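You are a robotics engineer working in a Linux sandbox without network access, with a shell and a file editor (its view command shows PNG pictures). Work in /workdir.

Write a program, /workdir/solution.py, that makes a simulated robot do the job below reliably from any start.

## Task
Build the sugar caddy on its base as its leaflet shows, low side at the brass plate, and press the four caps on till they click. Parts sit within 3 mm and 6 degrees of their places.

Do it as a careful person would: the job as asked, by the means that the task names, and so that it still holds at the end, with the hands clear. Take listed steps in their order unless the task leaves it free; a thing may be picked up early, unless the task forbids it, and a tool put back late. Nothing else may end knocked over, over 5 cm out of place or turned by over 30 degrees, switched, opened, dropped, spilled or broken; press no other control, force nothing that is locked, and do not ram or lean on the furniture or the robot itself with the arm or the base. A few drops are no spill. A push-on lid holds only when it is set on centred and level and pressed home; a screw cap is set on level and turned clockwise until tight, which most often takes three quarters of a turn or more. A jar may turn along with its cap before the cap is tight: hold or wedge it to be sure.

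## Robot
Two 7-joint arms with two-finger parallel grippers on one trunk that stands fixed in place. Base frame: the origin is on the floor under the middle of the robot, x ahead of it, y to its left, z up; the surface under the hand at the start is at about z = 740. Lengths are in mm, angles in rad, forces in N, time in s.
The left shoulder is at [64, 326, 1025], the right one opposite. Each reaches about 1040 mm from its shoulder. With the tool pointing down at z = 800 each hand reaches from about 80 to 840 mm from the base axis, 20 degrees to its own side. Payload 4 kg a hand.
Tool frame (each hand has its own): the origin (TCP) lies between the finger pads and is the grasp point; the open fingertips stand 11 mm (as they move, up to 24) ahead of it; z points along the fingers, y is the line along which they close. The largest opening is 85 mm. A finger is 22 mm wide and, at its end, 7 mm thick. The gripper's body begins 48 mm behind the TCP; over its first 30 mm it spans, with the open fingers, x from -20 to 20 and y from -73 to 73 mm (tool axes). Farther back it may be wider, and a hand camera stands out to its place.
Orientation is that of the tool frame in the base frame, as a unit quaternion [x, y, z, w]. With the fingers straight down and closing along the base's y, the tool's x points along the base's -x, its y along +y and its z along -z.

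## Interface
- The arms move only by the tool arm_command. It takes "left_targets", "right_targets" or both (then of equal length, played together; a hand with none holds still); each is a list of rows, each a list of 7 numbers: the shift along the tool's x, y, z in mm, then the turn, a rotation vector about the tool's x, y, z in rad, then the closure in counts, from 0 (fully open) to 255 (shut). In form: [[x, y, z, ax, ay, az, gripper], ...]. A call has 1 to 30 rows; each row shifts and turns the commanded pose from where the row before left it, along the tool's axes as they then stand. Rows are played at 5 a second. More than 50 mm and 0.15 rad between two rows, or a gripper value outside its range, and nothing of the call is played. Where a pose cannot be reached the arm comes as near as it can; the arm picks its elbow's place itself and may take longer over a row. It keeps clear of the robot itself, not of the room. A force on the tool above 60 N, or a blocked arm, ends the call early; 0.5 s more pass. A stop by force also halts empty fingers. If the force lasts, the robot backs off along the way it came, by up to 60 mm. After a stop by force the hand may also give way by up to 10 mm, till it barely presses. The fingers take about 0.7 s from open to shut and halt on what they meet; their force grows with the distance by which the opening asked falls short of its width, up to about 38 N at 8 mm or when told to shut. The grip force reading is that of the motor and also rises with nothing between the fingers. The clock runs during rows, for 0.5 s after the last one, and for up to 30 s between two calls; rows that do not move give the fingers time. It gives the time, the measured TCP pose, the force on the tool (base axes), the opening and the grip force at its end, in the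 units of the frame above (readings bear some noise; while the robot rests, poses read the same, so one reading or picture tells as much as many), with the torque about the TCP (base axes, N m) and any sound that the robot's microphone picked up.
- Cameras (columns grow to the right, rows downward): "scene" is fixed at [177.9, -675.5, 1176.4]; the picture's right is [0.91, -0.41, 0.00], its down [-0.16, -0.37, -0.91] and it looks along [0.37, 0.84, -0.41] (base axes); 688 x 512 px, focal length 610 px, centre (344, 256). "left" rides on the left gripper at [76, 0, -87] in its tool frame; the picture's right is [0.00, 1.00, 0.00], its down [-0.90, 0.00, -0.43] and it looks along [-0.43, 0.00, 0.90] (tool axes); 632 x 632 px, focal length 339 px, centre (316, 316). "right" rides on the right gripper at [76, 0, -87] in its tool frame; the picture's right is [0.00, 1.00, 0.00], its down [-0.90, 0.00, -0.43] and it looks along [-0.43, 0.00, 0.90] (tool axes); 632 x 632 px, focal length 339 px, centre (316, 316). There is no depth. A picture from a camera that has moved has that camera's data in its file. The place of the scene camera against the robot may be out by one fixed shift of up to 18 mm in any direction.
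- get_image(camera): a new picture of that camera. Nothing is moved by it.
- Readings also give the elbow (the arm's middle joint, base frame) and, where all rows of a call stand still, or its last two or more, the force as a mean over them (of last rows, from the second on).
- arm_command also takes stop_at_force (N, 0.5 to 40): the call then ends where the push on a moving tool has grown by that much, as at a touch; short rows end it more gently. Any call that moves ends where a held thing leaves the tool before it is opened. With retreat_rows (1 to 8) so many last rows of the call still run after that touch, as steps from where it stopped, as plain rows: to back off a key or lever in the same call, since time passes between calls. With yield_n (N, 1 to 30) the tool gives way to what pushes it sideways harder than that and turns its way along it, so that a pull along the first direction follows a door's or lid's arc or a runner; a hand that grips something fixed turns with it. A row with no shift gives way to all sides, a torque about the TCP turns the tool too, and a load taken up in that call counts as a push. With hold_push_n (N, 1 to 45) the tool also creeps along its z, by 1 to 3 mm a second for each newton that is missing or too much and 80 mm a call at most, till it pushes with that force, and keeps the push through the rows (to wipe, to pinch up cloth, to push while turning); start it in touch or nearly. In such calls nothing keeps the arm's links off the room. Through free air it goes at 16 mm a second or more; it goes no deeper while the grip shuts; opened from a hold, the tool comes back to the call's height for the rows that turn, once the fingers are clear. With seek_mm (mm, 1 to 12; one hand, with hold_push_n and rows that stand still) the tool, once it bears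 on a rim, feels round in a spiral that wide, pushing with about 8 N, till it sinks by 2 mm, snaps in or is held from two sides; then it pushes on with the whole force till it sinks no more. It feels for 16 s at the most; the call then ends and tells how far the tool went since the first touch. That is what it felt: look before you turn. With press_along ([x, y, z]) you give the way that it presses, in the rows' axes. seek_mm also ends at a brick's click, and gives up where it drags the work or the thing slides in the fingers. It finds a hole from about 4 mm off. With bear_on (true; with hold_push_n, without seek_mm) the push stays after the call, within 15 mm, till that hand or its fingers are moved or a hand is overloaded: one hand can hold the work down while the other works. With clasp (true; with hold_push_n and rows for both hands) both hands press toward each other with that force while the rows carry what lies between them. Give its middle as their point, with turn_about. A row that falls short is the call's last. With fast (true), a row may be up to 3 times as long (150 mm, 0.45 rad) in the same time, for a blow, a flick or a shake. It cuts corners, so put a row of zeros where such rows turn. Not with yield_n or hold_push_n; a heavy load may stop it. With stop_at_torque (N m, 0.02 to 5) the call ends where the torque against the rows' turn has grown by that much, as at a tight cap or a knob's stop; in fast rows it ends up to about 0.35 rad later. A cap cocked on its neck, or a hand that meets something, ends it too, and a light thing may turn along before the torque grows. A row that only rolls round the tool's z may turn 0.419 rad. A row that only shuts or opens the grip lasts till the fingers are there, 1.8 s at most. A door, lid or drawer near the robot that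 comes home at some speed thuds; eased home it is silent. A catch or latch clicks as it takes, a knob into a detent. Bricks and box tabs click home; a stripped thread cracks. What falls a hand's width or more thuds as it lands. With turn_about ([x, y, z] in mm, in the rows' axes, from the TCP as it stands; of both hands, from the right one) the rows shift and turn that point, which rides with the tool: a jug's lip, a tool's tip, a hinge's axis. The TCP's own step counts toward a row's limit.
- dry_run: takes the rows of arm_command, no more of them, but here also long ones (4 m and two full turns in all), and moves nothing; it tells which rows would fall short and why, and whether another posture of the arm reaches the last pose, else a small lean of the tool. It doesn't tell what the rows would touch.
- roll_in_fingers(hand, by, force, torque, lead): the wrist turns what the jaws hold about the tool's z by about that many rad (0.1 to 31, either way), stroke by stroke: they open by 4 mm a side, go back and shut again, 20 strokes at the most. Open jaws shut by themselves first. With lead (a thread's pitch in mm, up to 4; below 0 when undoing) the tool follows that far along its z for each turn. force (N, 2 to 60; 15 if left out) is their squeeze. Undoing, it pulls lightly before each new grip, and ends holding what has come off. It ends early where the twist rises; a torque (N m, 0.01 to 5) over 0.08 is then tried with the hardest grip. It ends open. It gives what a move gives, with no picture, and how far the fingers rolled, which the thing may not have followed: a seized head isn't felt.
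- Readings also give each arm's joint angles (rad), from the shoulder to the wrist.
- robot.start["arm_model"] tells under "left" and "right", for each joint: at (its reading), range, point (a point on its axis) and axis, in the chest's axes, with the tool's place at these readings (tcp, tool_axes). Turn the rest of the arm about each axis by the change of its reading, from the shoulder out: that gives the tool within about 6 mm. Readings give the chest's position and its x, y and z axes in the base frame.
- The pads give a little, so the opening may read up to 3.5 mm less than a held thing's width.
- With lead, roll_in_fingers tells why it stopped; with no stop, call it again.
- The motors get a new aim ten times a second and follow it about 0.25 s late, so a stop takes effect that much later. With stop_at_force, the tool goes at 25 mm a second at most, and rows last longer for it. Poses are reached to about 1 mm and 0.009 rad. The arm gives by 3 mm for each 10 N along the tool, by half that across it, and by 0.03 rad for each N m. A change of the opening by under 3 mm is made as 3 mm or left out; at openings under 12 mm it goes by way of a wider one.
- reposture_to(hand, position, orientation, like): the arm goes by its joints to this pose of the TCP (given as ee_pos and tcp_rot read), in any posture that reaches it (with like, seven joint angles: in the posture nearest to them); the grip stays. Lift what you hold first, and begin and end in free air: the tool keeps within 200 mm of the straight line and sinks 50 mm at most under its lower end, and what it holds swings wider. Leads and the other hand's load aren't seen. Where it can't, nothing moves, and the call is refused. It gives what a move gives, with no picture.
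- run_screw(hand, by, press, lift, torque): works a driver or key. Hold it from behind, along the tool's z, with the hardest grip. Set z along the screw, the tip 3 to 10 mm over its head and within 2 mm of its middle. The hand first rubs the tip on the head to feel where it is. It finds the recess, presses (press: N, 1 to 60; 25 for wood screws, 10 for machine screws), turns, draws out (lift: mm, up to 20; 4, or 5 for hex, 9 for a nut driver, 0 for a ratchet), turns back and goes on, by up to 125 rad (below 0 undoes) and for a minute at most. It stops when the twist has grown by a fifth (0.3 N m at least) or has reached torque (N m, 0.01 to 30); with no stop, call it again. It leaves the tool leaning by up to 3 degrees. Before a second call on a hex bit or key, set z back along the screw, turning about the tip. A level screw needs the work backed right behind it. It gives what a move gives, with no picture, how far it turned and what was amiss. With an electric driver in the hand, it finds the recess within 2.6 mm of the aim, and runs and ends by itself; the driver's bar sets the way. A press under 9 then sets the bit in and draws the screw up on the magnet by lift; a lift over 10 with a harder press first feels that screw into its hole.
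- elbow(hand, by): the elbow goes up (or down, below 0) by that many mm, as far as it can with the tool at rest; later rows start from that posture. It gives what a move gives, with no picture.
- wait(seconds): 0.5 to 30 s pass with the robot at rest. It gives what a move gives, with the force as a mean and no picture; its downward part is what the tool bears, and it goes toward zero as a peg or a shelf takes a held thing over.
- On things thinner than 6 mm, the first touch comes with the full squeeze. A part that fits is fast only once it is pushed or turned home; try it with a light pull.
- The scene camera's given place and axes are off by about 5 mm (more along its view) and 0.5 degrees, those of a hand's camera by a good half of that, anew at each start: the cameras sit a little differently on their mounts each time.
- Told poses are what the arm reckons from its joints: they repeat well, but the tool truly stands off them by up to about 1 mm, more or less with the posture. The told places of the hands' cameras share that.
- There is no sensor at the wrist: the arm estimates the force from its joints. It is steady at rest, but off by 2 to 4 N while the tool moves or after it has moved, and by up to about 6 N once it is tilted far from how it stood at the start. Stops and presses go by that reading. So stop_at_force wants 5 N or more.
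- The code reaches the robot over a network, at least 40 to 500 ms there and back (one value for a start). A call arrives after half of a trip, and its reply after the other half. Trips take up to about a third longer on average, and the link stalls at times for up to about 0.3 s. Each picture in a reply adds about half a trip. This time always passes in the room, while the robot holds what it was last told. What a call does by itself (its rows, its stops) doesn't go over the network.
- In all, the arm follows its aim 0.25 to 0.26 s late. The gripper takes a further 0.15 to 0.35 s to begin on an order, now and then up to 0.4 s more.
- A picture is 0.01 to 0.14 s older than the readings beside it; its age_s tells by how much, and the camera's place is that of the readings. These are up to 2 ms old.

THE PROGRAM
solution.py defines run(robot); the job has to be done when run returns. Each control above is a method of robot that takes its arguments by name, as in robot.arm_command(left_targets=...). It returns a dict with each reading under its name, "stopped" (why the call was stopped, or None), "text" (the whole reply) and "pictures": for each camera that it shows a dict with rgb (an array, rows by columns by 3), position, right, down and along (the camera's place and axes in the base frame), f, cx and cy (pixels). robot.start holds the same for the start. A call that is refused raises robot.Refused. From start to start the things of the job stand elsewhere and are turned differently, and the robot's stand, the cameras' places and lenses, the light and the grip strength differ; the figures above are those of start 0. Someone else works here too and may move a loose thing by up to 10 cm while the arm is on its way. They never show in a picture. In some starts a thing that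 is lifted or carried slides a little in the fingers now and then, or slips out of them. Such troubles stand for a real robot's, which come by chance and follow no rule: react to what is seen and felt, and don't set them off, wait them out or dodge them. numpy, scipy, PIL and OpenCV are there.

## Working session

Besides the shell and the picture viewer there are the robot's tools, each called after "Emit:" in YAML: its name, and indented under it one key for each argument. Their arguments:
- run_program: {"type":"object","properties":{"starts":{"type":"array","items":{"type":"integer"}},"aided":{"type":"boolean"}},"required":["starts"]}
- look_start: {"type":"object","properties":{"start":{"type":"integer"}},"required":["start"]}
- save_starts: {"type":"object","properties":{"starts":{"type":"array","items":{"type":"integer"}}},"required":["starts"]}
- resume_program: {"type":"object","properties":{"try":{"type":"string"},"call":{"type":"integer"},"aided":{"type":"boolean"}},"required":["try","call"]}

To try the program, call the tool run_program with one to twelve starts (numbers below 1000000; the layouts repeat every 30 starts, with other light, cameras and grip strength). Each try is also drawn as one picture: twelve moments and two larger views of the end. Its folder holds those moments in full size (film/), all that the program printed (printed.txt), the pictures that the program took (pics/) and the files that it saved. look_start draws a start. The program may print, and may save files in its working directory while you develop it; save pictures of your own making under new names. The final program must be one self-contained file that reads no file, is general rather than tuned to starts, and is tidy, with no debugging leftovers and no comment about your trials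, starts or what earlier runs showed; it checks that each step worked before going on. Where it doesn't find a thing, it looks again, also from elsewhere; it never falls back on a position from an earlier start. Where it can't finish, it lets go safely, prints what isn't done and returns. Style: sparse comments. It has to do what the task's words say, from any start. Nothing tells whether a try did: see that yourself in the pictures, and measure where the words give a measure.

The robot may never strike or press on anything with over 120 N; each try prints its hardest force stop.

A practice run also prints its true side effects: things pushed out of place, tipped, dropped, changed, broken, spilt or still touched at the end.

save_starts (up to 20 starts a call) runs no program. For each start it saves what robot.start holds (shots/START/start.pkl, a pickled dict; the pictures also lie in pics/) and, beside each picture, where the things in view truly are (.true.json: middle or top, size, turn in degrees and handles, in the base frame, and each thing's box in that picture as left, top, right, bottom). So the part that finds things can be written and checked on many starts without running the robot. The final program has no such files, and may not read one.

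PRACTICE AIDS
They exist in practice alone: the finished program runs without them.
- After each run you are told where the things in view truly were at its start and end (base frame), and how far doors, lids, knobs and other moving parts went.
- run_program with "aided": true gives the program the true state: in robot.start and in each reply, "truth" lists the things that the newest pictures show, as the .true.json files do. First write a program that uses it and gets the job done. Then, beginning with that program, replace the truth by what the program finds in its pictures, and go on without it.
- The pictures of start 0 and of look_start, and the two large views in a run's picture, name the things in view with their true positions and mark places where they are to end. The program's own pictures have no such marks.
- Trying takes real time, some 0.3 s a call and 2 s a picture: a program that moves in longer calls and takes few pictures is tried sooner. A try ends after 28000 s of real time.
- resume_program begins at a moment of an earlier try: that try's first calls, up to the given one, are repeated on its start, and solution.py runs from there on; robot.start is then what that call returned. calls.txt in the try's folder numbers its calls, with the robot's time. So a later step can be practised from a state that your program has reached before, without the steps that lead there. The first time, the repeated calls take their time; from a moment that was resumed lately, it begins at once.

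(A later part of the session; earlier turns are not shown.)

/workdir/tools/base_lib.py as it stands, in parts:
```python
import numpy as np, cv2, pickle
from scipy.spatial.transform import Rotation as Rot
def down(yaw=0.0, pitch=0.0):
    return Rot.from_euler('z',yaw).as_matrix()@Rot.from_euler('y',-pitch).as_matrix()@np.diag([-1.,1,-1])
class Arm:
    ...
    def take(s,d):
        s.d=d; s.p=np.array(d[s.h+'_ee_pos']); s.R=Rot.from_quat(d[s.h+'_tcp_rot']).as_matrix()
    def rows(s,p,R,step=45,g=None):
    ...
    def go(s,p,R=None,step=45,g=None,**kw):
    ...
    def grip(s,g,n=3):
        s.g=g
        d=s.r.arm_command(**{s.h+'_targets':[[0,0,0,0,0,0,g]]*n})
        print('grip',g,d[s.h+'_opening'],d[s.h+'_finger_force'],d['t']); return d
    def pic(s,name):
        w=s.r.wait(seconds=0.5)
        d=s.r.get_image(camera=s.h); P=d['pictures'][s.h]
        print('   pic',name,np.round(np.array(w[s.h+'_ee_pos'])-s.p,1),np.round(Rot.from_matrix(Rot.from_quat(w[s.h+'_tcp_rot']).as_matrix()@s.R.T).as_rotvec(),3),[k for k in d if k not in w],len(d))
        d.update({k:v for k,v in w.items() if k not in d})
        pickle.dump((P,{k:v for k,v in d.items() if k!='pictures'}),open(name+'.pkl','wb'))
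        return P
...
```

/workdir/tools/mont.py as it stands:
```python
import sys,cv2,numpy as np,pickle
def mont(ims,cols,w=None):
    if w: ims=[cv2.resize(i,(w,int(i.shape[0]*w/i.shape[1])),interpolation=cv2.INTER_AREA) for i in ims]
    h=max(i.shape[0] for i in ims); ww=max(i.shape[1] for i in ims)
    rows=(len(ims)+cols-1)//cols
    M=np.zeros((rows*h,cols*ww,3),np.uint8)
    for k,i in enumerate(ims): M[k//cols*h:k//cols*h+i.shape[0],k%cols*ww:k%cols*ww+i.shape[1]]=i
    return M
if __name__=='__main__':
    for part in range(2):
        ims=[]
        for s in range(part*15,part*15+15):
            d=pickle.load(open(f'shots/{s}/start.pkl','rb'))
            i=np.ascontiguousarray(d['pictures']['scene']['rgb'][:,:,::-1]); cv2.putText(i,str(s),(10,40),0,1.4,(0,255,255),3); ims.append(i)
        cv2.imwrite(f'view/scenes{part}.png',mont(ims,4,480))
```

View /workdir/view/a.png

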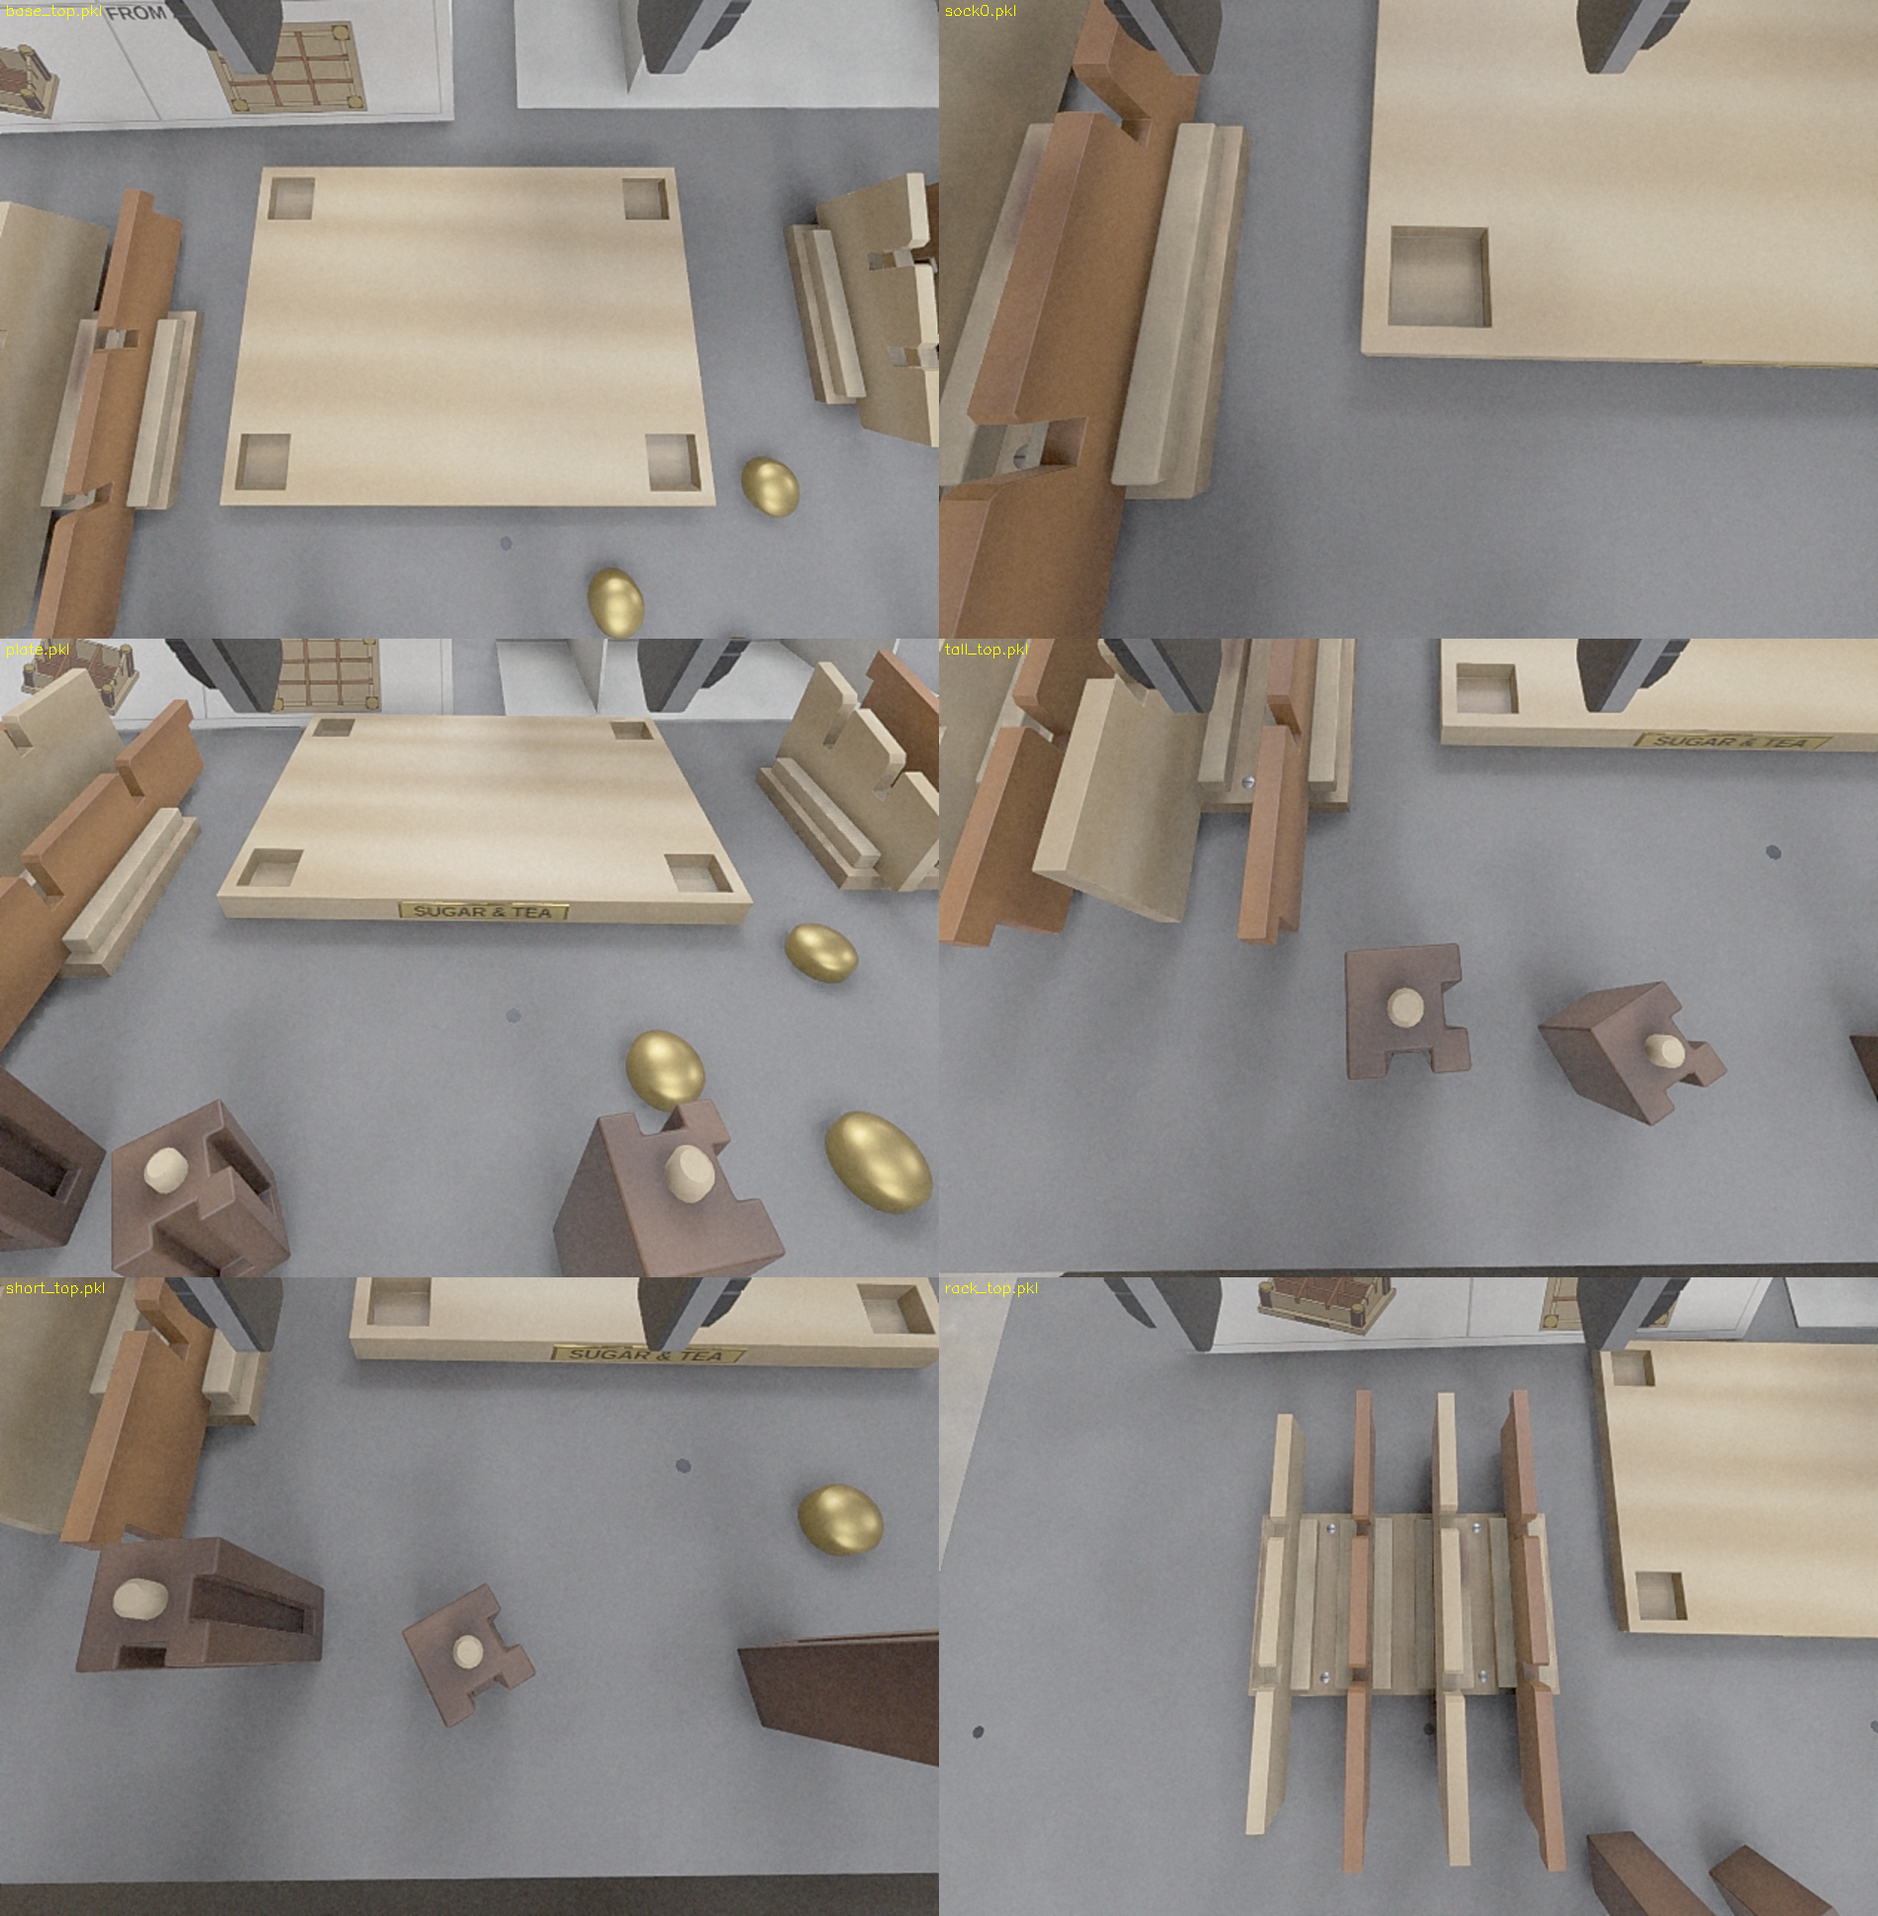

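View /workdir/view/b.png

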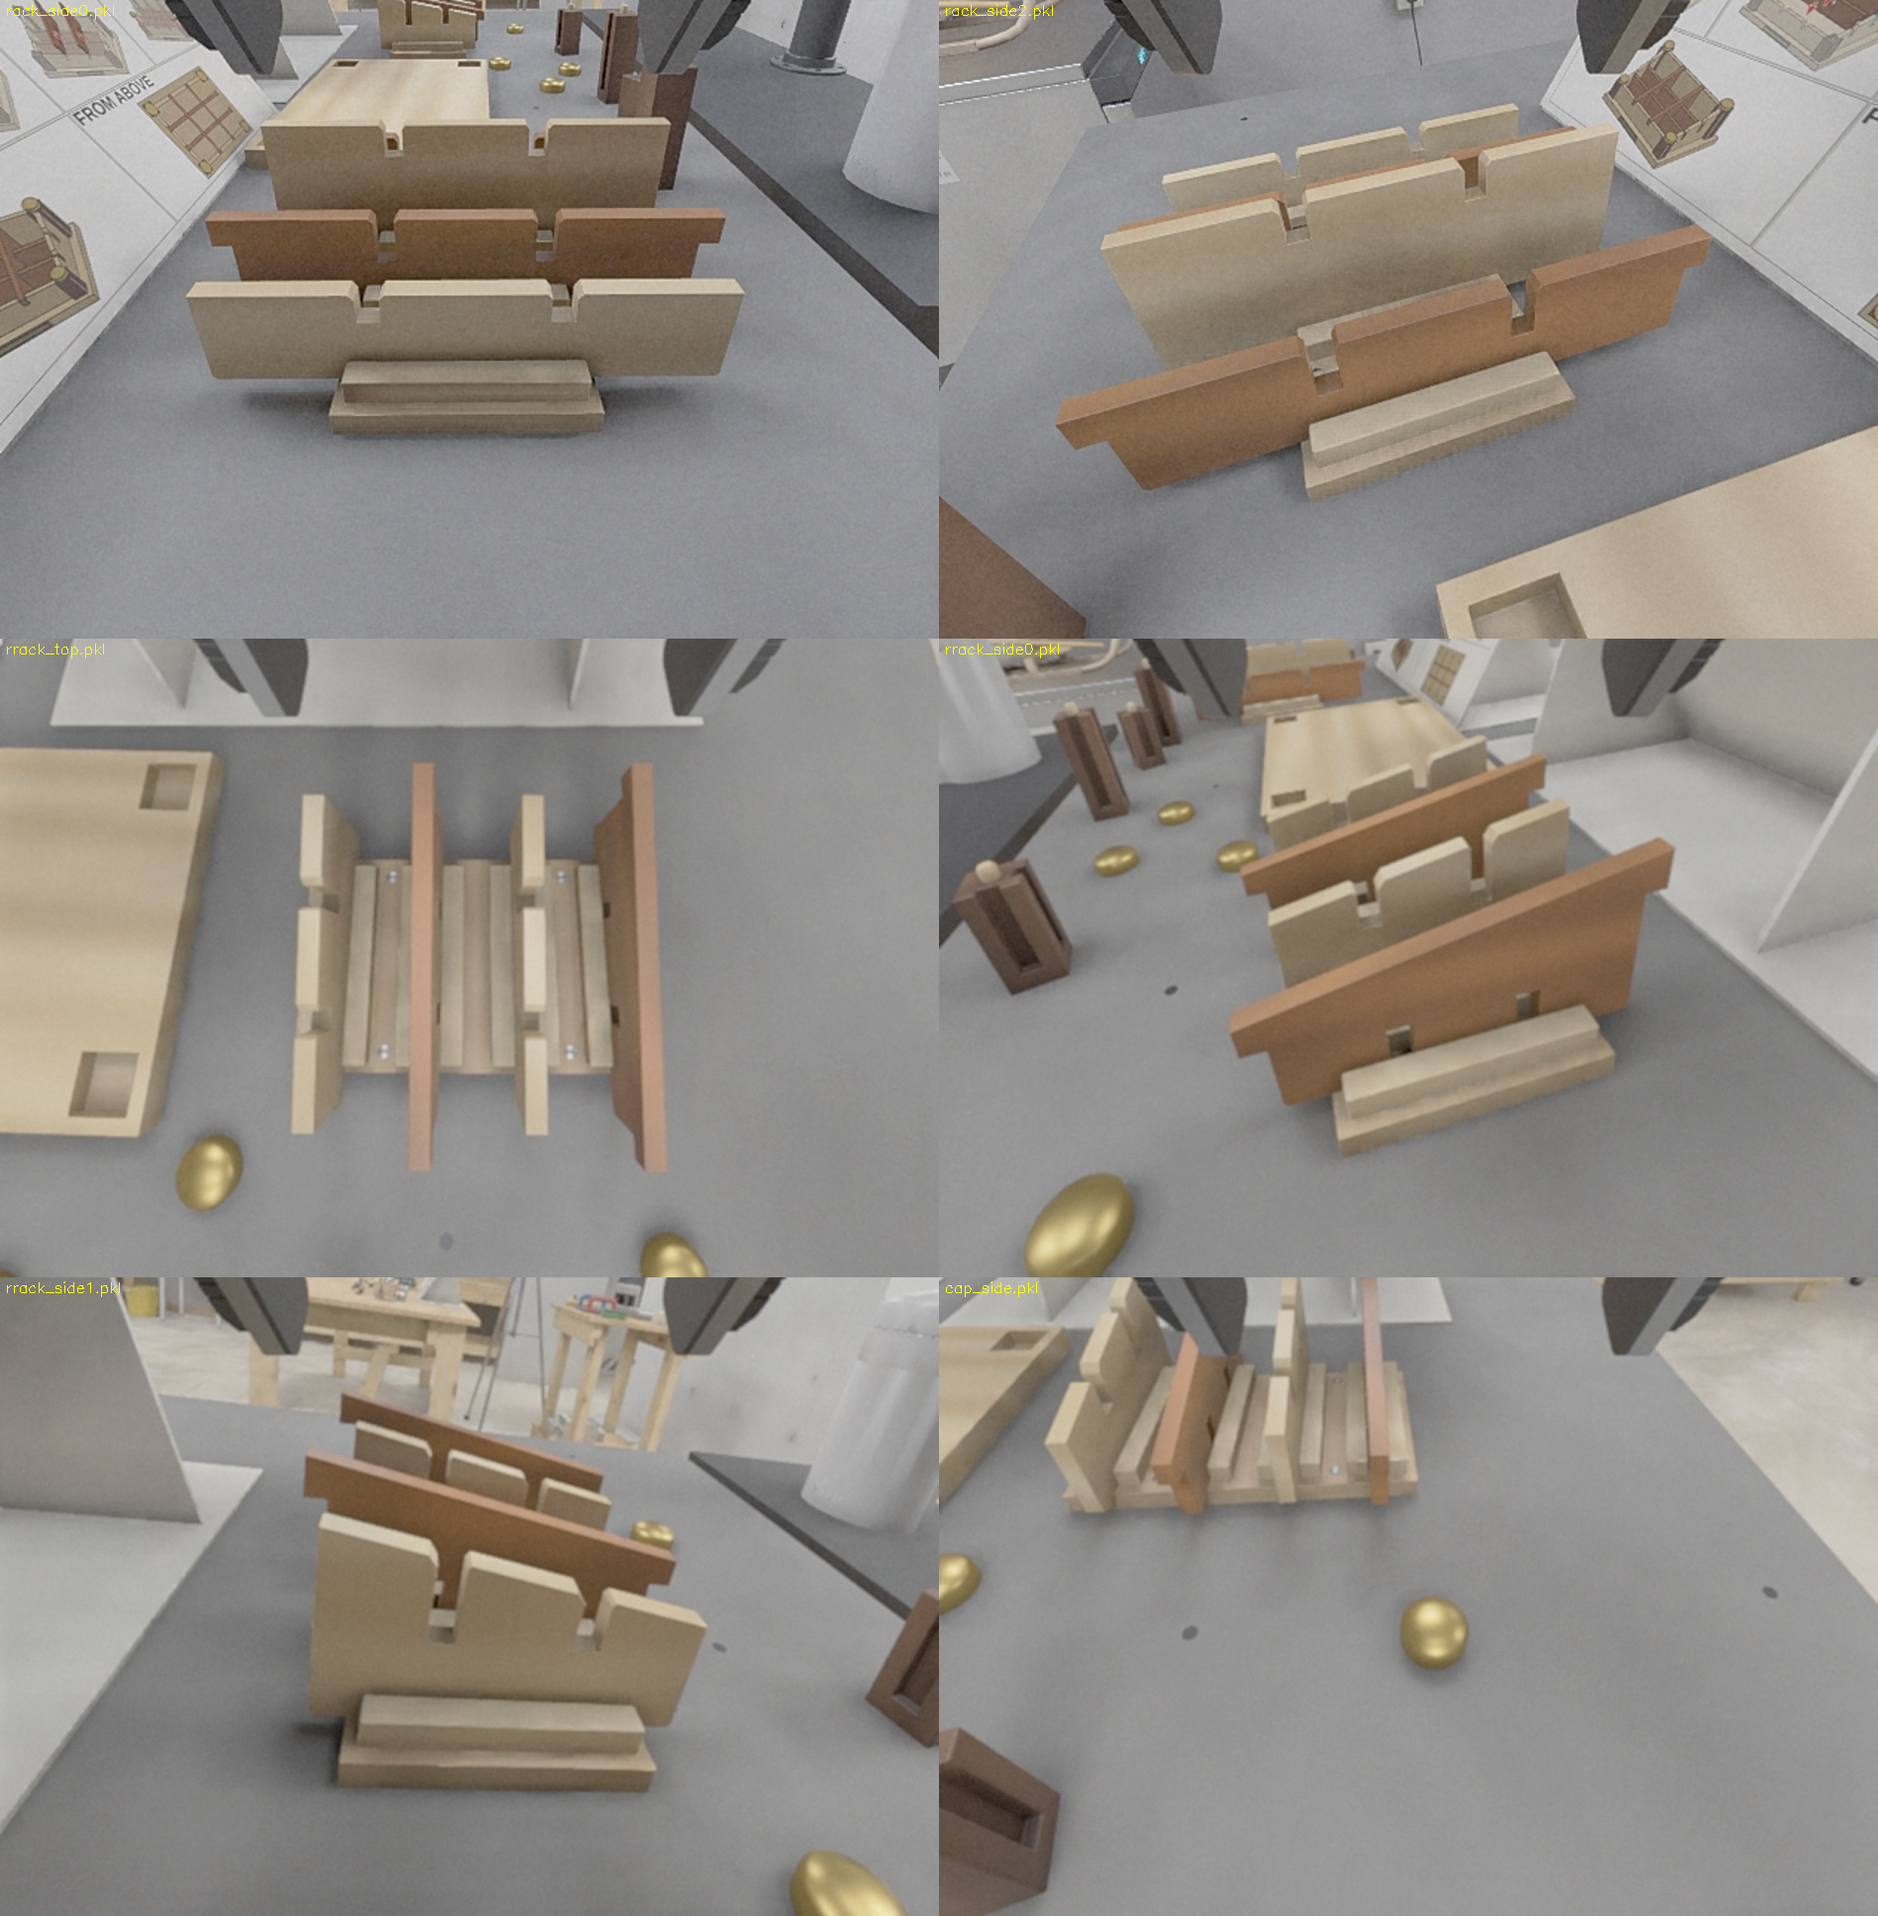

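```bash
cd /workdir; cat > tools/rect.py <<'E'
import cv2,numpy as np,pickle
def load(f):
    P,d=pickle.load(open(f,'rb')); return P,d
def proj(P,X):
    q=(X-P['position'])@np.array([P['right'],P['down'],P['along']]).T
    return q[...,:2]/q[...,2:]*P['f']+[P['cx'],P['cy']]-0.5
def rect(P,o,a,b,ra,rb,s,grid=10,gam=0.6):
    u=np.arange(ra[0],ra[1],1/s); v=np.arange(rb[1],rb[0],-1/s)
    X=np.array(o)+u[None,:,None]*np.array(a)+v[:,None,None]*np.array(b)
    m=proj(P,X).astype(np.float32)
    im=cv2.remap(np.ascontiguousarray(P['rgb'][:,:,::-1]),m[...,0],m[...,1],cv2.INTER_CUBIC)
    im=(255*(im/255.)**gam).astype(np.uint8)
    for x in range(int(np.ceil(ra[0]/grid))*grid,int(ra[1]),grid):
        for y in range(int(np.ceil(rb[0]/grid))*grid,int(rb[1]),grid):
            c=(int(round((x-ra[0])*s)),int(round((rb[1]-y)*s))); cv2.circle(im,c,1,(0,0,255) if x and y else (255,0,0),-1)
    return im
E
python3 - <<'E'
import sys; sys.path.insert(0,'tools')
from rect import *; from mont import mont
r='runs/005_start1/'
P,_=load(r+'tall_top.pkl'); a=rect(P,[261,320,836],[1,0,0],[0,1,0],(-22,22),(-22,22),11,5)
P,_=load(r+'short_top.pkl'); b=rect(P,[251,249,804],[1,0,0],[0,1,0],(-22,22),(-22,22),11,5)
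P,_=load(r+'sock0.pkl'); c=rect(P,[404,279,760],[1,0,0],[0,1,0],(-22,22),(-22,22),11,5)
P,_=load(r+'plate.pkl'); i=P['rgb'][::-1,::-1,::-1][632-430+290:632-430+430,360:500]; d=cv2.resize((255*(i/255.)**.5).astype(np.uint8),(484,484),interpolation=cv2.INTER_CUBIC)
cv2.imwrite('view/a.png',mont([a,b,c,d],4))
E
```

```text
(no output)
```

View /workdir/view/a.png

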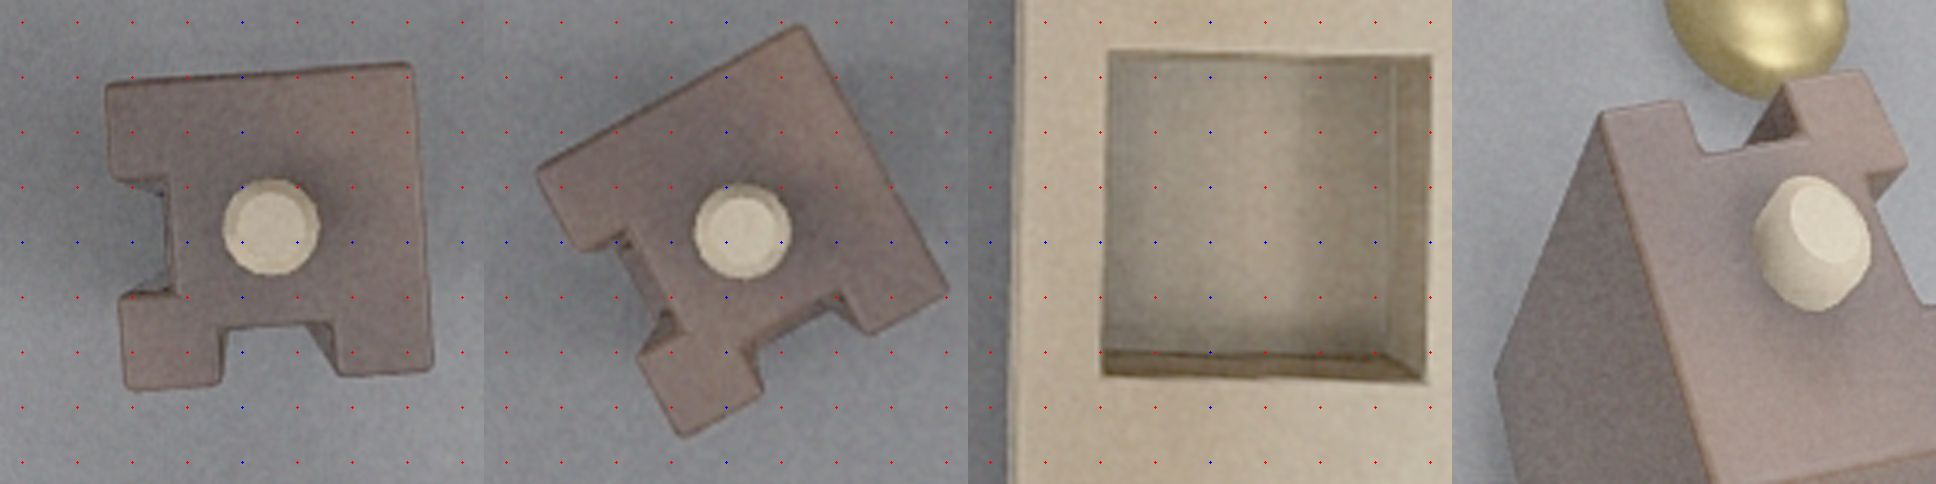

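```bash
mkdir -p /workdir/src; cd /workdir; cat > src/10_head.py <<'E'
"""Builds the sugar caddy. Lengths in mm, angles in rad, poses as 4x4 matrices in the base frame."""
import itertools

import cv2
import numpy as np
from scipy import ndimage
from scipy.optimize import least_squares
from scipy.spatial.transform import Rotation

PI = np.pi


# ---------------------------------------------------------------- poses

def pose(p=(0, 0, 0), rot=(0, 0, 0)):
    T = np.eye(4)
    T[:3, :3] = Rotation.from_rotvec(np.array(rot, float)).as_matrix()
    T[:3, 3] = p
    return T


def shift(x=0.0, y=0.0, z=0.0, yaw=0.0):
    return pose((x, y, z), (0, 0, yaw))


def twist(v):
    return pose(v[:3], v[3:])


def untwist(T):
    return np.r_[T[:3, 3], Rotation.from_matrix(T[:3, :3]).as_rotvec()]


def inv(T):
    out = np.eye(4)
    out[:3, :3] = T[:3, :3].T
    out[:3, 3] = -T[:3, :3].T @ T[:3, 3]
    return out


def apply(T, X):
    return np.asarray(X, float) @ T[:3, :3].T + T[:3, 3]


def yaw_of(T):
    return np.arctan2(T[1, 0], T[0, 0])


def wrap(a):
    return (a + PI) % (2 * PI) - PI


def norm(v):
    return np.linalg.norm(v, axis=-1)


def cross2(a, b):
    return a[..., 0] * b[..., 1] - a[..., 1] * b[..., 0]

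E
cat > src/20_shapes.py <<'E'

# ---------------------------------------------------------------- shapes

class Shape:
    """A union of prisms (rings, low, high) along one axis, with sample points on its creases."""

    def __init__(self, prisms, axis=2, step=2.0, plain=()):
        self.order = [0, 1, 2] if axis == 2 else [0, 2, 1] if axis == 1 else [1, 2, 0]
        self.prisms = []
        edges = []
        for k, (rings, lo, hi) in enumerate(list(prisms) + list(plain)):
            a = np.vstack(rings).astype(float)
            b = np.vstack([np.roll(r, -1, axis=0) for r in rings]).astype(float)
            self.prisms.append((a, b, lo, hi))
            if k < len(prisms):
                for p, q in zip(a, b):
                    edges += [((*p, lo), (*q, lo)), ((*p, hi), (*q, hi)), ((*p, lo), (*p, hi))]
        back = np.argsort(self.order)
        self.corners = np.vstack([np.c_[a, np.full(len(a), h)] for a, _, lo, hi in self.prisms
                                  for h in (lo, hi)])[:, back]
        self.low, self.high = self.corners.min(0), self.corners.max(0)
        if edges:
            self.sample(np.array(edges)[..., back], step)

    def sample(self, edges, step):
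        points, dirs = [], []
        for p, q in edges:
            length = norm(q - p)
            if length > 3.5:
                n = max(1, int((length - 2.4) / step + 0.5))
                s = 1.2 + (np.arange(n) + 0.5) * (length - 2.4) / n
                points.append(p + s[:, None] * (q - p) / length)
                dirs.append(np.tile((q - p) / length, (n, 1)))
        points, dirs = np.vstack(points), np.vstack(dirs)
        u = np.cross(dirs, (0.31, 0.53, 0.79))
        u /= norm(u)[:, None]
        a = np.arange(24)[:, None, None] * PI / 12
        around = np.cos(a) * u + np.sin(a) * np.cross(dirs, u)
        solid = self.contains((points + 0.2 * around).reshape(-1, 3)).reshape(24, -1)
        share = solid.mean(0)
        keep = (abs(share - 0.5) > 0.1) & (share < 0.95)
        out = -(around * solid[..., None]).sum(0)[keep]
        self.points, self.dirs = points[keep], dirs[keep]
        self.out, self.convex = out / norm(out)[:, None], share[keep] < 0.5

    @staticmethod
    def in_rings(a, b, p):
        x, y = p[:, :1], p[:, 1:2]
        spans = (a[:, 1] > y) != (b[:, 1] > y)
        at = a[:, 0] + (y - a[:, 1]) * (b[:, 0] - a[:, 0]) / (b[:, 1] - a[:, 1] + 1e-12)
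        return (spans & (x < at)).sum(1) % 2 == 1

    def contains(self, X):
        X = X[:, self.order]
        inside = np.zeros(len(X), bool)
        for a, b, lo, hi in self.prisms:
            inside |= (X[:, 2] > lo) & (X[:, 2] < hi) & self.in_rings(a, b, X)
        return inside

    def hides(self, eye, X):
        """Which lines of sight from eye to X pass through the shape."""
        d = X - eye + 1e-9
        t = (np.array([self.low, self.high])[:, None] - eye) / d
        near = np.flatnonzero(np.maximum(t.min(0).max(1), 0) < np.minimum(t.max(0).min(1), 1))
        eye, d = eye[self.order], d[near][:, self.order]
        hit = np.zeros(len(X), bool)
        for a, b, lo, hi in self.prisms if len(near) else ():
            t = np.sort((np.array([lo, hi]) - eye[2]) / d[:, 2:], axis=1).clip(0, 1)
            p, r = eye[:2] + t[:, :1] * d[:, :2], (t[:, 1:] - t[:, :1]) * d[:, :2]
            w, e = a - p[:, None], b - a
            den = cross2(r[:, None], e) + 1e-12
            s, u = cross2(w, e) / den, cross2(w, r[:, None]) / den
            cuts = ((s >= 0) & (s <= 1) & (u >= 0) & (u <= 1)).any(1)
            hit[near] |= (t[:, 1] > t[:, 0]) & (cuts | self.in_rings(a, b, p))
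        return hit

    def outline(self, eye):
        """Sample points, their directions and their outward directions."""
        return self.points - self.out * self.convex[:, None] * ROUNDING, self.dirs, self.out


def box(x0, x1, y0, y1):
    return np.array([(x0, y0), (x1, y0), (x1, y1), (x0, y1)], float)


def circle(r, n=12):
    a = np.arange(n) * 2 * PI / n
    return r * np.c_[np.cos(a), np.sin(a)]

E
cat > src/30_kit.py <<'E'

# ---------------------------------------------------------------- the kit

ROUNDING = 0.15
HALF_X, HALF_Y = 118.0, 78.0
SOCKET, SOCKET_DEPTH, BASE_THICK = 29.2, 12.0, 20.0
NOTCH_X, NOTCH_Y, SLOT, THICK = 39.3, 26.0, 10.2, 9.0


def base_shape():
    rim, h = box(-140, 140, -100, 100), SOCKET / 2
    holes = [box(x - h, x + h, y - h, y + h) for x in (-HALF_X, HALF_X) for y in (-HALF_Y, HALF_Y)]
    return Shape([([rim], -BASE_THICK, -SOCKET_DEPTH), ([rim] + holes, -SOCKET_DEPTH, 0)], step=3.0)


def post_shape(height):
    g = SLOT / 2
    grooved = [(-14, -14), (14, -14), (14, -g), (9, -g), (9, g), (14, g), (14, 14),
               (g, 14), (g, 9), (-g, 9), (-g, 14), (-14, 14)]
    return Shape([([box(-14, 14, -14, 14)], 0, SOCKET_DEPTH), ([np.array(grooved)], SOCKET_DEPTH, height)],
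                 step=1.5, plain=[([circle(4.6)], height, height + 8.5)])

E
cat > src/40_view.py <<'E'

# ---------------------------------------------------------------- pictures and edge fitting

class Body:
    def __init__(self, name, shape, T=None):
        self.name, self.shape, self.T = name, shape, T


class View:
    """One picture with its camera pose; `blocked` marks the pixels that the gripper covers."""

    def __init__(self, picture, T, blocked=None):
        self.T, self.f = T, picture["f"]
        self.centre = np.array([picture["cx"], picture["cy"]]) - 0.5
        self.rgb = picture["rgb"]
        self.smooth = cv2.GaussianBlur(self.rgb.astype(np.float32), (0, 0), 0.7)
        self.size = np.array(self.rgb.shape[1::-1])
        self.blocked = np.zeros(self.rgb.shape[:2], bool) if blocked is None else blocked

    def project(self, X):
        q = apply(inv(self.T), X)
        return q[..., :2] / np.maximum(q[..., 2:], 1e-3) * self.f + self.centre

    def on_plane(self, uv, z):
        ray = np.concatenate([(uv - self.centre) / self.f, np.ones_like(uv[..., :1])], -1) @ self.T[:3, :3].T
        return self.T[:3, 3] + ray * (z - self.T[2, 3]) / ray[..., 2:]

    def shows(self, uv, margin=3):
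        ok = ((uv > margin) & (uv < self.size - 1 - margin)).all(-1)
        i = np.where(ok[..., None], uv, 0).round().astype(int)
        return ok & ~self.blocked[i[..., 1], i[..., 0]]

    def read(self, uv, image=None):
        image = self.smooth if image is None else image
        flat = np.clip(uv, -10, 2000).reshape(-1, 2).astype(np.float32)
        n = len(flat)
        grid = np.concatenate([flat, np.zeros((-n % 512 + 512, 2), np.float32)]).reshape(-1, 512, 2)
        out = cv2.remap(image, grid, None, cv2.INTER_LINEAR, borderMode=cv2.BORDER_REPLICATE)
        return out.reshape(-1, *image.shape[2:])[:n].reshape(uv.shape[:-1] + image.shape[2:])

    def clear(self, X, scene):
        """Which points are in the picture and not hidden by a body of the scene."""
        ok = self.shows(self.project(X))
        for body in scene:
            back, i = inv(body.T), np.flatnonzero(ok)
            ok[i] = ~body.shape.hides(apply(back, self.T[:3, 3]), apply(back, X[i]))
        return ok

    def edges(self, bodies, scene):
        """The visible edge samples of the bodies: points, pixels, image normals."""
        found = []
        for body in bodies:
            X, d, out = body.shape.outline(apply(inv(body.T), self.T[:3, 3]))
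            R = body.T[:3, :3]
            found.append((apply(body.T, X), d @ R.T, out @ R.T))
        X, d, out = (np.vstack(v) for v in zip(*found))
        ok = self.clear(X + 0.45 * out, list(bodies) + [b for b in scene if b not in bodies])
        X, d = X[ok], d[ok]
        uv = self.project(X)
        along = self.project(X + 0.5 * d) - uv
        ok = norm(along) > 0.15 * self.f * 0.5 / norm(X - self.T[:3, 3])
        along = along[ok] / norm(along[ok])[:, None]
        return X[ok], uv[ok], along[:, ::-1] * (-1, 1)

    def profiles(self, uv, normal, reach):
        """Edge strength along each normal, every half pixel, and the brightness there."""
        s = np.arange(-2 * reach - 1, 2 * reach + 2) * 0.5
        along = normal[:, ::-1] * (1, -1)
        line = uv[:, None] + s[:, None] * normal[:, None]
        colour = sum(self.read(line + k * along[:, None]) for k in (-1.5, 0, 1.5)) / 3
        slope = norm(colour[:, 2:] - colour[:, :-2])
        return slope * self.shows(line[:, 1:-1], 1), colour[:, 1:-1].mean(-1)

    def jacobian(self, X, normal, pivot):
        """Pixels along the normal for each unit of twist in the pivot's frame."""
        q = apply(inv(self.T), X)
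        g = np.c_[normal, -(normal * q[:, :2]).sum(1) / q[:, 2]] * (self.f / q[:, 2:])
        g = g @ self.T[:3, :3].T @ pivot[:3, :3]
        return np.c_[g, np.cross(apply(inv(pivot), X), g)]


class Fit:
    def __init__(self, move, support, count, info):
        self.move, self.support, self.count, self.info = move, support, count, info


def edge_weight(slope, light):
    c = slope / (light + 25)
    return c * c / (c * c + 0.035 ** 2)


def move_bodies(bodies, M):
    for body in bodies:
        body.T = M @ body.T


def search_edges(views, bodies, scene, pivot, sigma):
    """The twist within about 2.5 sigma that lays the most edge samples on picture edges."""
    rows, reach = [], 24
    for view in views:
        X, uv, normal = view.edges(bodies, scene)
        pick = slice(None, None, 1 + len(X) * len(views) // 500)
        slope, light = view.profiles(uv[pick], normal[pick], reach)
        ridge = slope >= ndimage.maximum_filter1d(slope, 3, axis=1)
        rows.append((view.jacobian(X[pick], normal[pick], pivot), edge_weight(slope, light) * ridge))
    J, score = (np.vstack(v) for v in zip(*rows))
    if len(J) < 8:
        return np.zeros(6)
    rng, index = np.random.default_rng(0), np.arange(len(J))
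    best, spread = np.zeros((1, 6)), np.array(sigma, float)
    widest = np.sqrt(((J * spread) ** 2).sum(1).mean())
    for level in range(6):
        blur = max(0.8, 0.3 * widest * 0.55 ** level)
        k = np.arange(-int(6 * blur), int(6 * blur) + 1) * 0.5
        soft = ndimage.grey_dilation(np.log(score + 1e-3), structure=-0.5 * (k[None] / blur) ** 2, mode="nearest")
        soft = np.exp(soft)
        trial = np.repeat(best, 2400 // len(best), 0)
        trial = np.vstack([best, trial + rng.normal(size=trial.shape) * spread])
        at = (2 * (trial @ J.T + reach)).round().clip(0, 4 * reach).astype(int)
        value = soft[index, at].mean(1) - 0.004 * ((trial / sigma) ** 2).sum(1)
        best = trial[np.argsort(-value)[:40 if level < 3 else 8]]
        spread = spread * 0.45
    return best[0]


def fit_edges(views, bodies, scene, pivot, sigma, search=True):
    """Moves the bodies as one onto the pictures' edges; sigma is the prior in the pivot's axes."""
    sigma = np.array(sigma, float)
    total = search_edges(views, bodies, scene, pivot, sigma) if search else np.zeros(6)
    move_bodies(bodies, pivot @ twist(total) @ inv(pivot))
    support, count, info = 0.0, 0, np.zeros((6, 6))
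    for widths in ((2.0, 1.5, 1.2), (1.2, 1.0, 0.8), (0.8, 0.7, 0.7)):
        rows = []
        for view in views:
            X, uv, normal = view.edges(bodies, scene)
            slope, light = view.profiles(uv, normal, 5)
            a, b, c = slope[:, :-2], slope[:, 1:-1], slope[:, 2:]
            at = np.arange(-9, 10) * 0.5 + 0.25 * (c - a) / np.maximum(2 * b - a - c, 1e-6)
            weight = edge_weight(b, light[:, 1:-1]) * ((b > a) & (b >= c) & (a > 0) & (c > 0))
            rows.append((view.jacobian(X, normal, pivot @ twist(total)), at.clip(-9, 9), weight,
                         uncrowded(uv, normal)))
        J, at, weight, alone = (np.concatenate(v) for v in zip(*rows))
        if len(J) < 8:
            break
        step, index = np.zeros(6), np.arange(len(J))
        for width in widths * 2:
            miss = at - (J @ step)[:, None]
            vote = weight / (1 + (miss / width) ** 2) ** 2
            k = vote.argmax(1)
            w = vote[index, k] * alone
            info = J.T @ (J * w[:, None])
            step = np.linalg.solve(info + np.diag(sigma ** -2), J.T @ (w * at[index, k]) - total / sigma ** 2)
        near = (weight * (abs(miss) < 1.3)).max(1)
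        support, count = float((near * alone).sum() / alone.sum()), len(J)
        before, total = twist(total), untwist(twist(total) @ twist(step))
        move_bodies(bodies, pivot @ twist(total) @ inv(before) @ inv(pivot))
    return Fit(total, support, count, info)


def uncrowded(uv, normal):
    """A low weight for samples with another edge of the model running close beside them."""
    weight = np.ones(len(uv))
    if len(uv) > 1:
        i, j = cKDTree(uv).query_pairs(4.5, output_type="ndarray").T
        gap = abs(((uv[i] - uv[j]) * normal[i]).sum(1))
        close = (gap > 0.4) & (gap < 3.2) & (abs((normal[i] * normal[j]).sum(1)) > 0.8)
        weight[i[close]] = weight[j[close]] = 0.1
    return weight

E
sed -i 's/^from scipy.spatial.transform/from scipy.spatial import cKDTree\nfrom scipy.spatial.transform/' src/10_head.py
cat > tools/dev.py <<'E'
import glob,sys,pickle,json,time
sys.path.insert(0,'/workdir/tools')
from mont import mont
for _f in sorted(glob.glob('/workdir/src/[0-8]*.py')): exec(compile(open(_f).read(),_f,'exec'))
np.set_printoptions(precision=3,suppress=True,linewidth=170)
def cam_T(P):
    T=np.eye(4); T[:3,:3]=Rotation.from_matrix(np.array([P['right'],P['down'],P['along']]).T).as_matrix(); T[:3,3]=P['position']; return T
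def tool_T(d,h):
    T=np.eye(4); T[:3,:3]=Rotation.from_quat(d[h+'_tcp_rot']).as_matrix(); T[:3,3]=d[h+'_ee_pos']; return T
def load(f):
    P,d=pickle.load(open(f,'rb')); b=np.zeros((632,632),bool); b[365:]=True
    v=View(P,cam_T(P),b); v.d=d; return v
def draw(v,bodies,scene=(),sc=2,crop=None,gam=0.7,pad=25):
    im=cv2.resize(np.ascontiguousarray((255*(v.rgb[:,:,::-1]/255.)**gam).astype(np.uint8)),None,fx=sc,fy=sc,interpolation=cv2.INTER_CUBIC)
    X,uv,n=v.edges(bodies,scene)
    for p in (uv+0.5)*sc-0.5: cv2.circle(im,(int(round(p[0])),int(round(p[1]))),0 if sc<2.5 else 1,(0,255,0),-1)
    if crop is True and len(uv):
        a=np.maximum(uv.min(0)-pad,0)*sc; b=(uv.max(0)+pad)*sc; im=im[int(a[1]):int(b[1]),int(a[0]):int(b[0])]
    elif crop: im=im[int(crop[1]*sc):int(crop[3]*sc),int(crop[0]*sc):int(crop[2]*sc)]
    return np.ascontiguousarray(im)
def resid(v,bodies,scene=()):
    X,uv,n=v.edges(bodies,scene); slope,light=v.profiles(uv,n,3)
    a,b,c=slope[:,:-2],slope[:,1:-1],slope[:,2:]
    at=np.arange(-5,6)*.5+0.25*(c-a)/np.maximum(2*b-a-c,1e-6)
    w=edge_weight(b,light[:,1:-1])*((b>a)&(b>=c)); k=(w*b/(1+(at/2)**2)).argmax(1); i=np.arange(len(X))
    return X,uv,n,at[i,k],w[i,k]*uncrowded(uv,n)
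E
cat > /tmp/t1.py <<'E'
exec(open('tools/dev.py').read())
r='runs/005_start1/'
sh=base_shape(); ims=[]
for n in ['base_top','sock0','sock1','plate','short_top','rack_top']:
    v=load(r+n+'.pkl'); print(np.round(untwist(inv(tool_T(v.d,'left'))@v.T),3)) if n=='base_top' else 0
    b=Body('base',sh,shift(454,172,760,-PI/2) if n=='base_top' else shift(482,160,760,np.radians(-91)))
    t=time.time(); f=fit_edges([v],[b],[],b.T.copy(),[3,3,3,.01,.01,.015]); f=fit_edges([v],[b],[],b.T.copy(),[30,30,30,.1,.1,.1],False)
    X,uv,nn,at,w=resid(v,[b])
    print(n,untwist(b.T@shift(yaw=PI/2)),round(f.support,2),f.count,'rms',np.sqrt((w*at**2).sum()/w.sum()).round(2),round(time.time()-t,2))
    if n in('base_top','plate'):
        L=apply(inv(b.T),X); J=v.jacobian(X,nn,b.T)
        for ax in (0,1):
            keys=sorted(set(map(tuple,np.round(L[:,[ax,2]],0))))
            for k in keys:
                m=(np.round(L[:,ax])==k[0])&(np.round(L[:,2])==k[1])&(w>.5)
                if m.sum()>8: print('   ',ax,k,m.sum(),'px',np.median(at[m]*np.sign(J[m,ax])).round(2),'mm',np.median(at[m]/J[m,ax]).round(2),'mmz',np.median(at[m]/J[m,2]).round(2))
        ims.append(draw(v,[b],sc=2.5,crop=True))
cv2.imwrite('view/a.png',mont(ims,2))
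E
python3 /tmp/t1.py
```

```text
[ 76.332  -0.453 -86.609  -0.349  -0.352   1.542]
base_top [456.058 173.497 762.878   0.002  -0.001   0.002] 0.97 542 rms 0.32 0.07
    0 (np.float64(-140.0), np.float64(-0.0)) 66 px -0.01 mm -0.01 mmz 0.01
    0 (np.float64(-133.0), np.float64(-12.0)) 18 px -0.01 mm -0.01 mmz 0.03
    0 (np.float64(-133.0), np.float64(-0.0)) 18 px 0.13 mm 0.12 mmz -0.3
    0 (np.float64(-103.0), np.float64(-0.0)) 18 px -0.1 mm -0.09 mmz 0.27
    0 (np.float64(103.0), np.float64(-0.0)) 18 px 0.33 mm 0.28 mmz 0.9
    0 (np.float64(133.0), np.float64(-12.0)) 18 px -0.5 mm -0.47 mmz -1.2
    0 (np.float64(133.0), np.float64(-0.0)) 18 px -0.03 mm -0.03 mmz -0.06
    0 (np.float64(140.0), np.float64(-0.0)) 66 px 0.02 mm 0.01 mmz 0.03
    1 (np.float64(-100.0), np.float64(-0.0)) 93 px -0.0 mm -0.0 mmz 0.01
    1 (np.float64(-93.0), np.float64(-12.0)) 16 px 1.2 mm 0.92 mmz -3.47
    1 (np.float64(-93.0), np.float64(-0.0)) 14 px 0.16 mm 0.12 mmz -0.42
    1 (np.float64(-63.0), np.float64(-0.0)) 18 px -0.24 mm -0.19 mmz 1.02
    1 (np.float64(63.0), np.float64(-0.0)) 18 px 0.27 mm 0.27 mmz 1.35
    1 (np.float64(93.0), np.float64(-12.0)) 15 px -0.11 mm -0.11 mmz -0.41
    1 (np.float64(93.0), np.float64(-0.0)) 16 px -0.49 mm -0.51 mmz -1.76
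    1 (np.float64(100.0), np.float64(-0.0)) 93 px 0.01 mm 0.01 mmz 0.04
sock0 [484.534 162.159 762.827  -0.006   0.002  -0.018] 0.94 195 rms 0.61 0.04
sock1 [482.758 162.003 763.038  -0.005  -0.01   -0.019] 0.96 213 rms 0.46 0.04
plate [482.254 162.696 763.938  -0.001  -0.002  -0.018] 0.84 437 rms 0.91 0.08
    0 (np.float64(-140.0), np.float64(-0.0)) 55 px -0.01 mm -0.01 mmz 0.02
    0 (np.float64(-133.0), np.float64(-0.0)) 9 px 0.18 mm 0.16 mmz -0.26
    0 (np.float64(-103.0), np.float64(-0.0)) 9 px -0.17 mm -0.15 mmz 0.3
    0 (np.float64(103.0), np.float64(-0.0)) 11 px 0.22 mm 0.24 mmz 0.44
    0 (np.float64(133.0), np.float64(-12.0)) 9 px -0.29 mm -0.28 mmz -0.43
    0 (np.float64(133.0), np.float64(-0.0)) 11 px -0.11 mm -0.1 mmz -0.15
    0 (np.float64(140.0), np.float64(-0.0)) 56 px 0.03 mm 0.03 mmz 0.04
    1 (np.float64(-100.0), np.float64(-20.0)) 93 px 1.91 mm 1.93 mmz 2.43
    1 (np.float64(-100.0), np.float64(-0.0)) 93 px 0.01 mm 0.01 mmz 0.01
    1 (np.float64(-93.0), np.float64(-0.0)) 18 px -0.01 mm -0.01 mmz -0.01
    1 (np.float64(-63.0), np.float64(-12.0)) 14 px 0.19 mm 0.23 mmz 0.23
    1 (np.float64(-63.0), np.float64(-0.0)) 18 px -0.24 mm -0.3 mmz -0.28
    1 (np.float64(63.0), np.float64(-0.0)) 18 px 0.02 mm 0.04 mmz 0.03
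short_top [480.495 160.636 758.463  -0.003  -0.001  -0.006] 0.35 95 rms 1.25 0.02
rack_top [485.246 163.033 760.5     0.028   0.005  -0.021] 0.89 258 rms 0.51 0.05
```

```bash
cd /workdir; cat tools/base_lib.py > solution.py; cat >> solution.py <<'E'
def run(robot):
    L=Arm(robot,'left'); R=Arm(robot,'right')
    R.go([450,-350,1050])
    L.go([500,128,900],down())
    def meas(d,h='left'): return np.r_[np.array(d[h+'_ee_pos']),Rot.from_matrix(Rot.from_quat(d[h+'_tcp_rot']).as_matrix()@down().T).as_rotvec()*1000]
    np.set_printoptions(precision=1,suppress=True)
    prev=meas(robot.wait(seconds=0.5))
    for row in [[0,0,0,0,0,0],[.3,0,0,0,0,0],[.3,0,0,0,0,0],[.3,0,0,0,0,0],[0,.5,0,0,0,0],[0,.5,0,0,0,0],[0,-1,0,0,0,0],[0,0,0,0,0,.003],[0,0,0,0,0,.003],[0,0,0,.003,0,0],[0,0,0,0,.003,0],[2,0,0,0,0,0],[-2,0,0,0,0,0],[0,0,5,0,0,0],[0,0,5,0,0,0],[0,0,10,0,0,0],[0,0,20,0,0,0],[0,0,20,0,0,0],[0,0,-30,0,0,0],[0,0,-30,0,0,0]]:
        d=robot.arm_command(left_targets=[row+[0]]); m=meas(d); print(row,m-prev,m,d['left_force'],d['t']); prev=m
    for k in range(3):
        d=robot.arm_command(left_targets=[[0,0,10,0,0,0,0]]*3,stop_at_force=6); m=meas(d); print('slow',m-prev,m,d['left_force'],d['t'],d['stopped']); prev=m
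    L.take(d); L.go([500,128,900],down())
    for g in [0,60,100,130,160,180,200,215,230,255]:
        L.grip(g,1); L.pic(f'g{g:03d}')
    L.go([500,128,930],down())
    R.go([480,-150,960],down(-1.0*0)); 
    for g in [255,200,130,0]:
        L.grip(g,1)
        R.go([500,-60,980],down(1.2,0.9)); R.pic(f'side{g:03d}')
    L.go([500,128,930],down(-1.57)); R.pic('side_cam')
    L.grip(200,1); R.pic('side_cam200')
    print(robot.dry_run(left_targets=[[0,0,0,0,0,-3.0,0],[-500,0,0,0,0,0,0]]))
    print(robot.dry_run(left_targets=[[0,0,0,0,0,1.0,0],[50,0,0,0,0,0,0]]))
E
```

```text
(no output)
```

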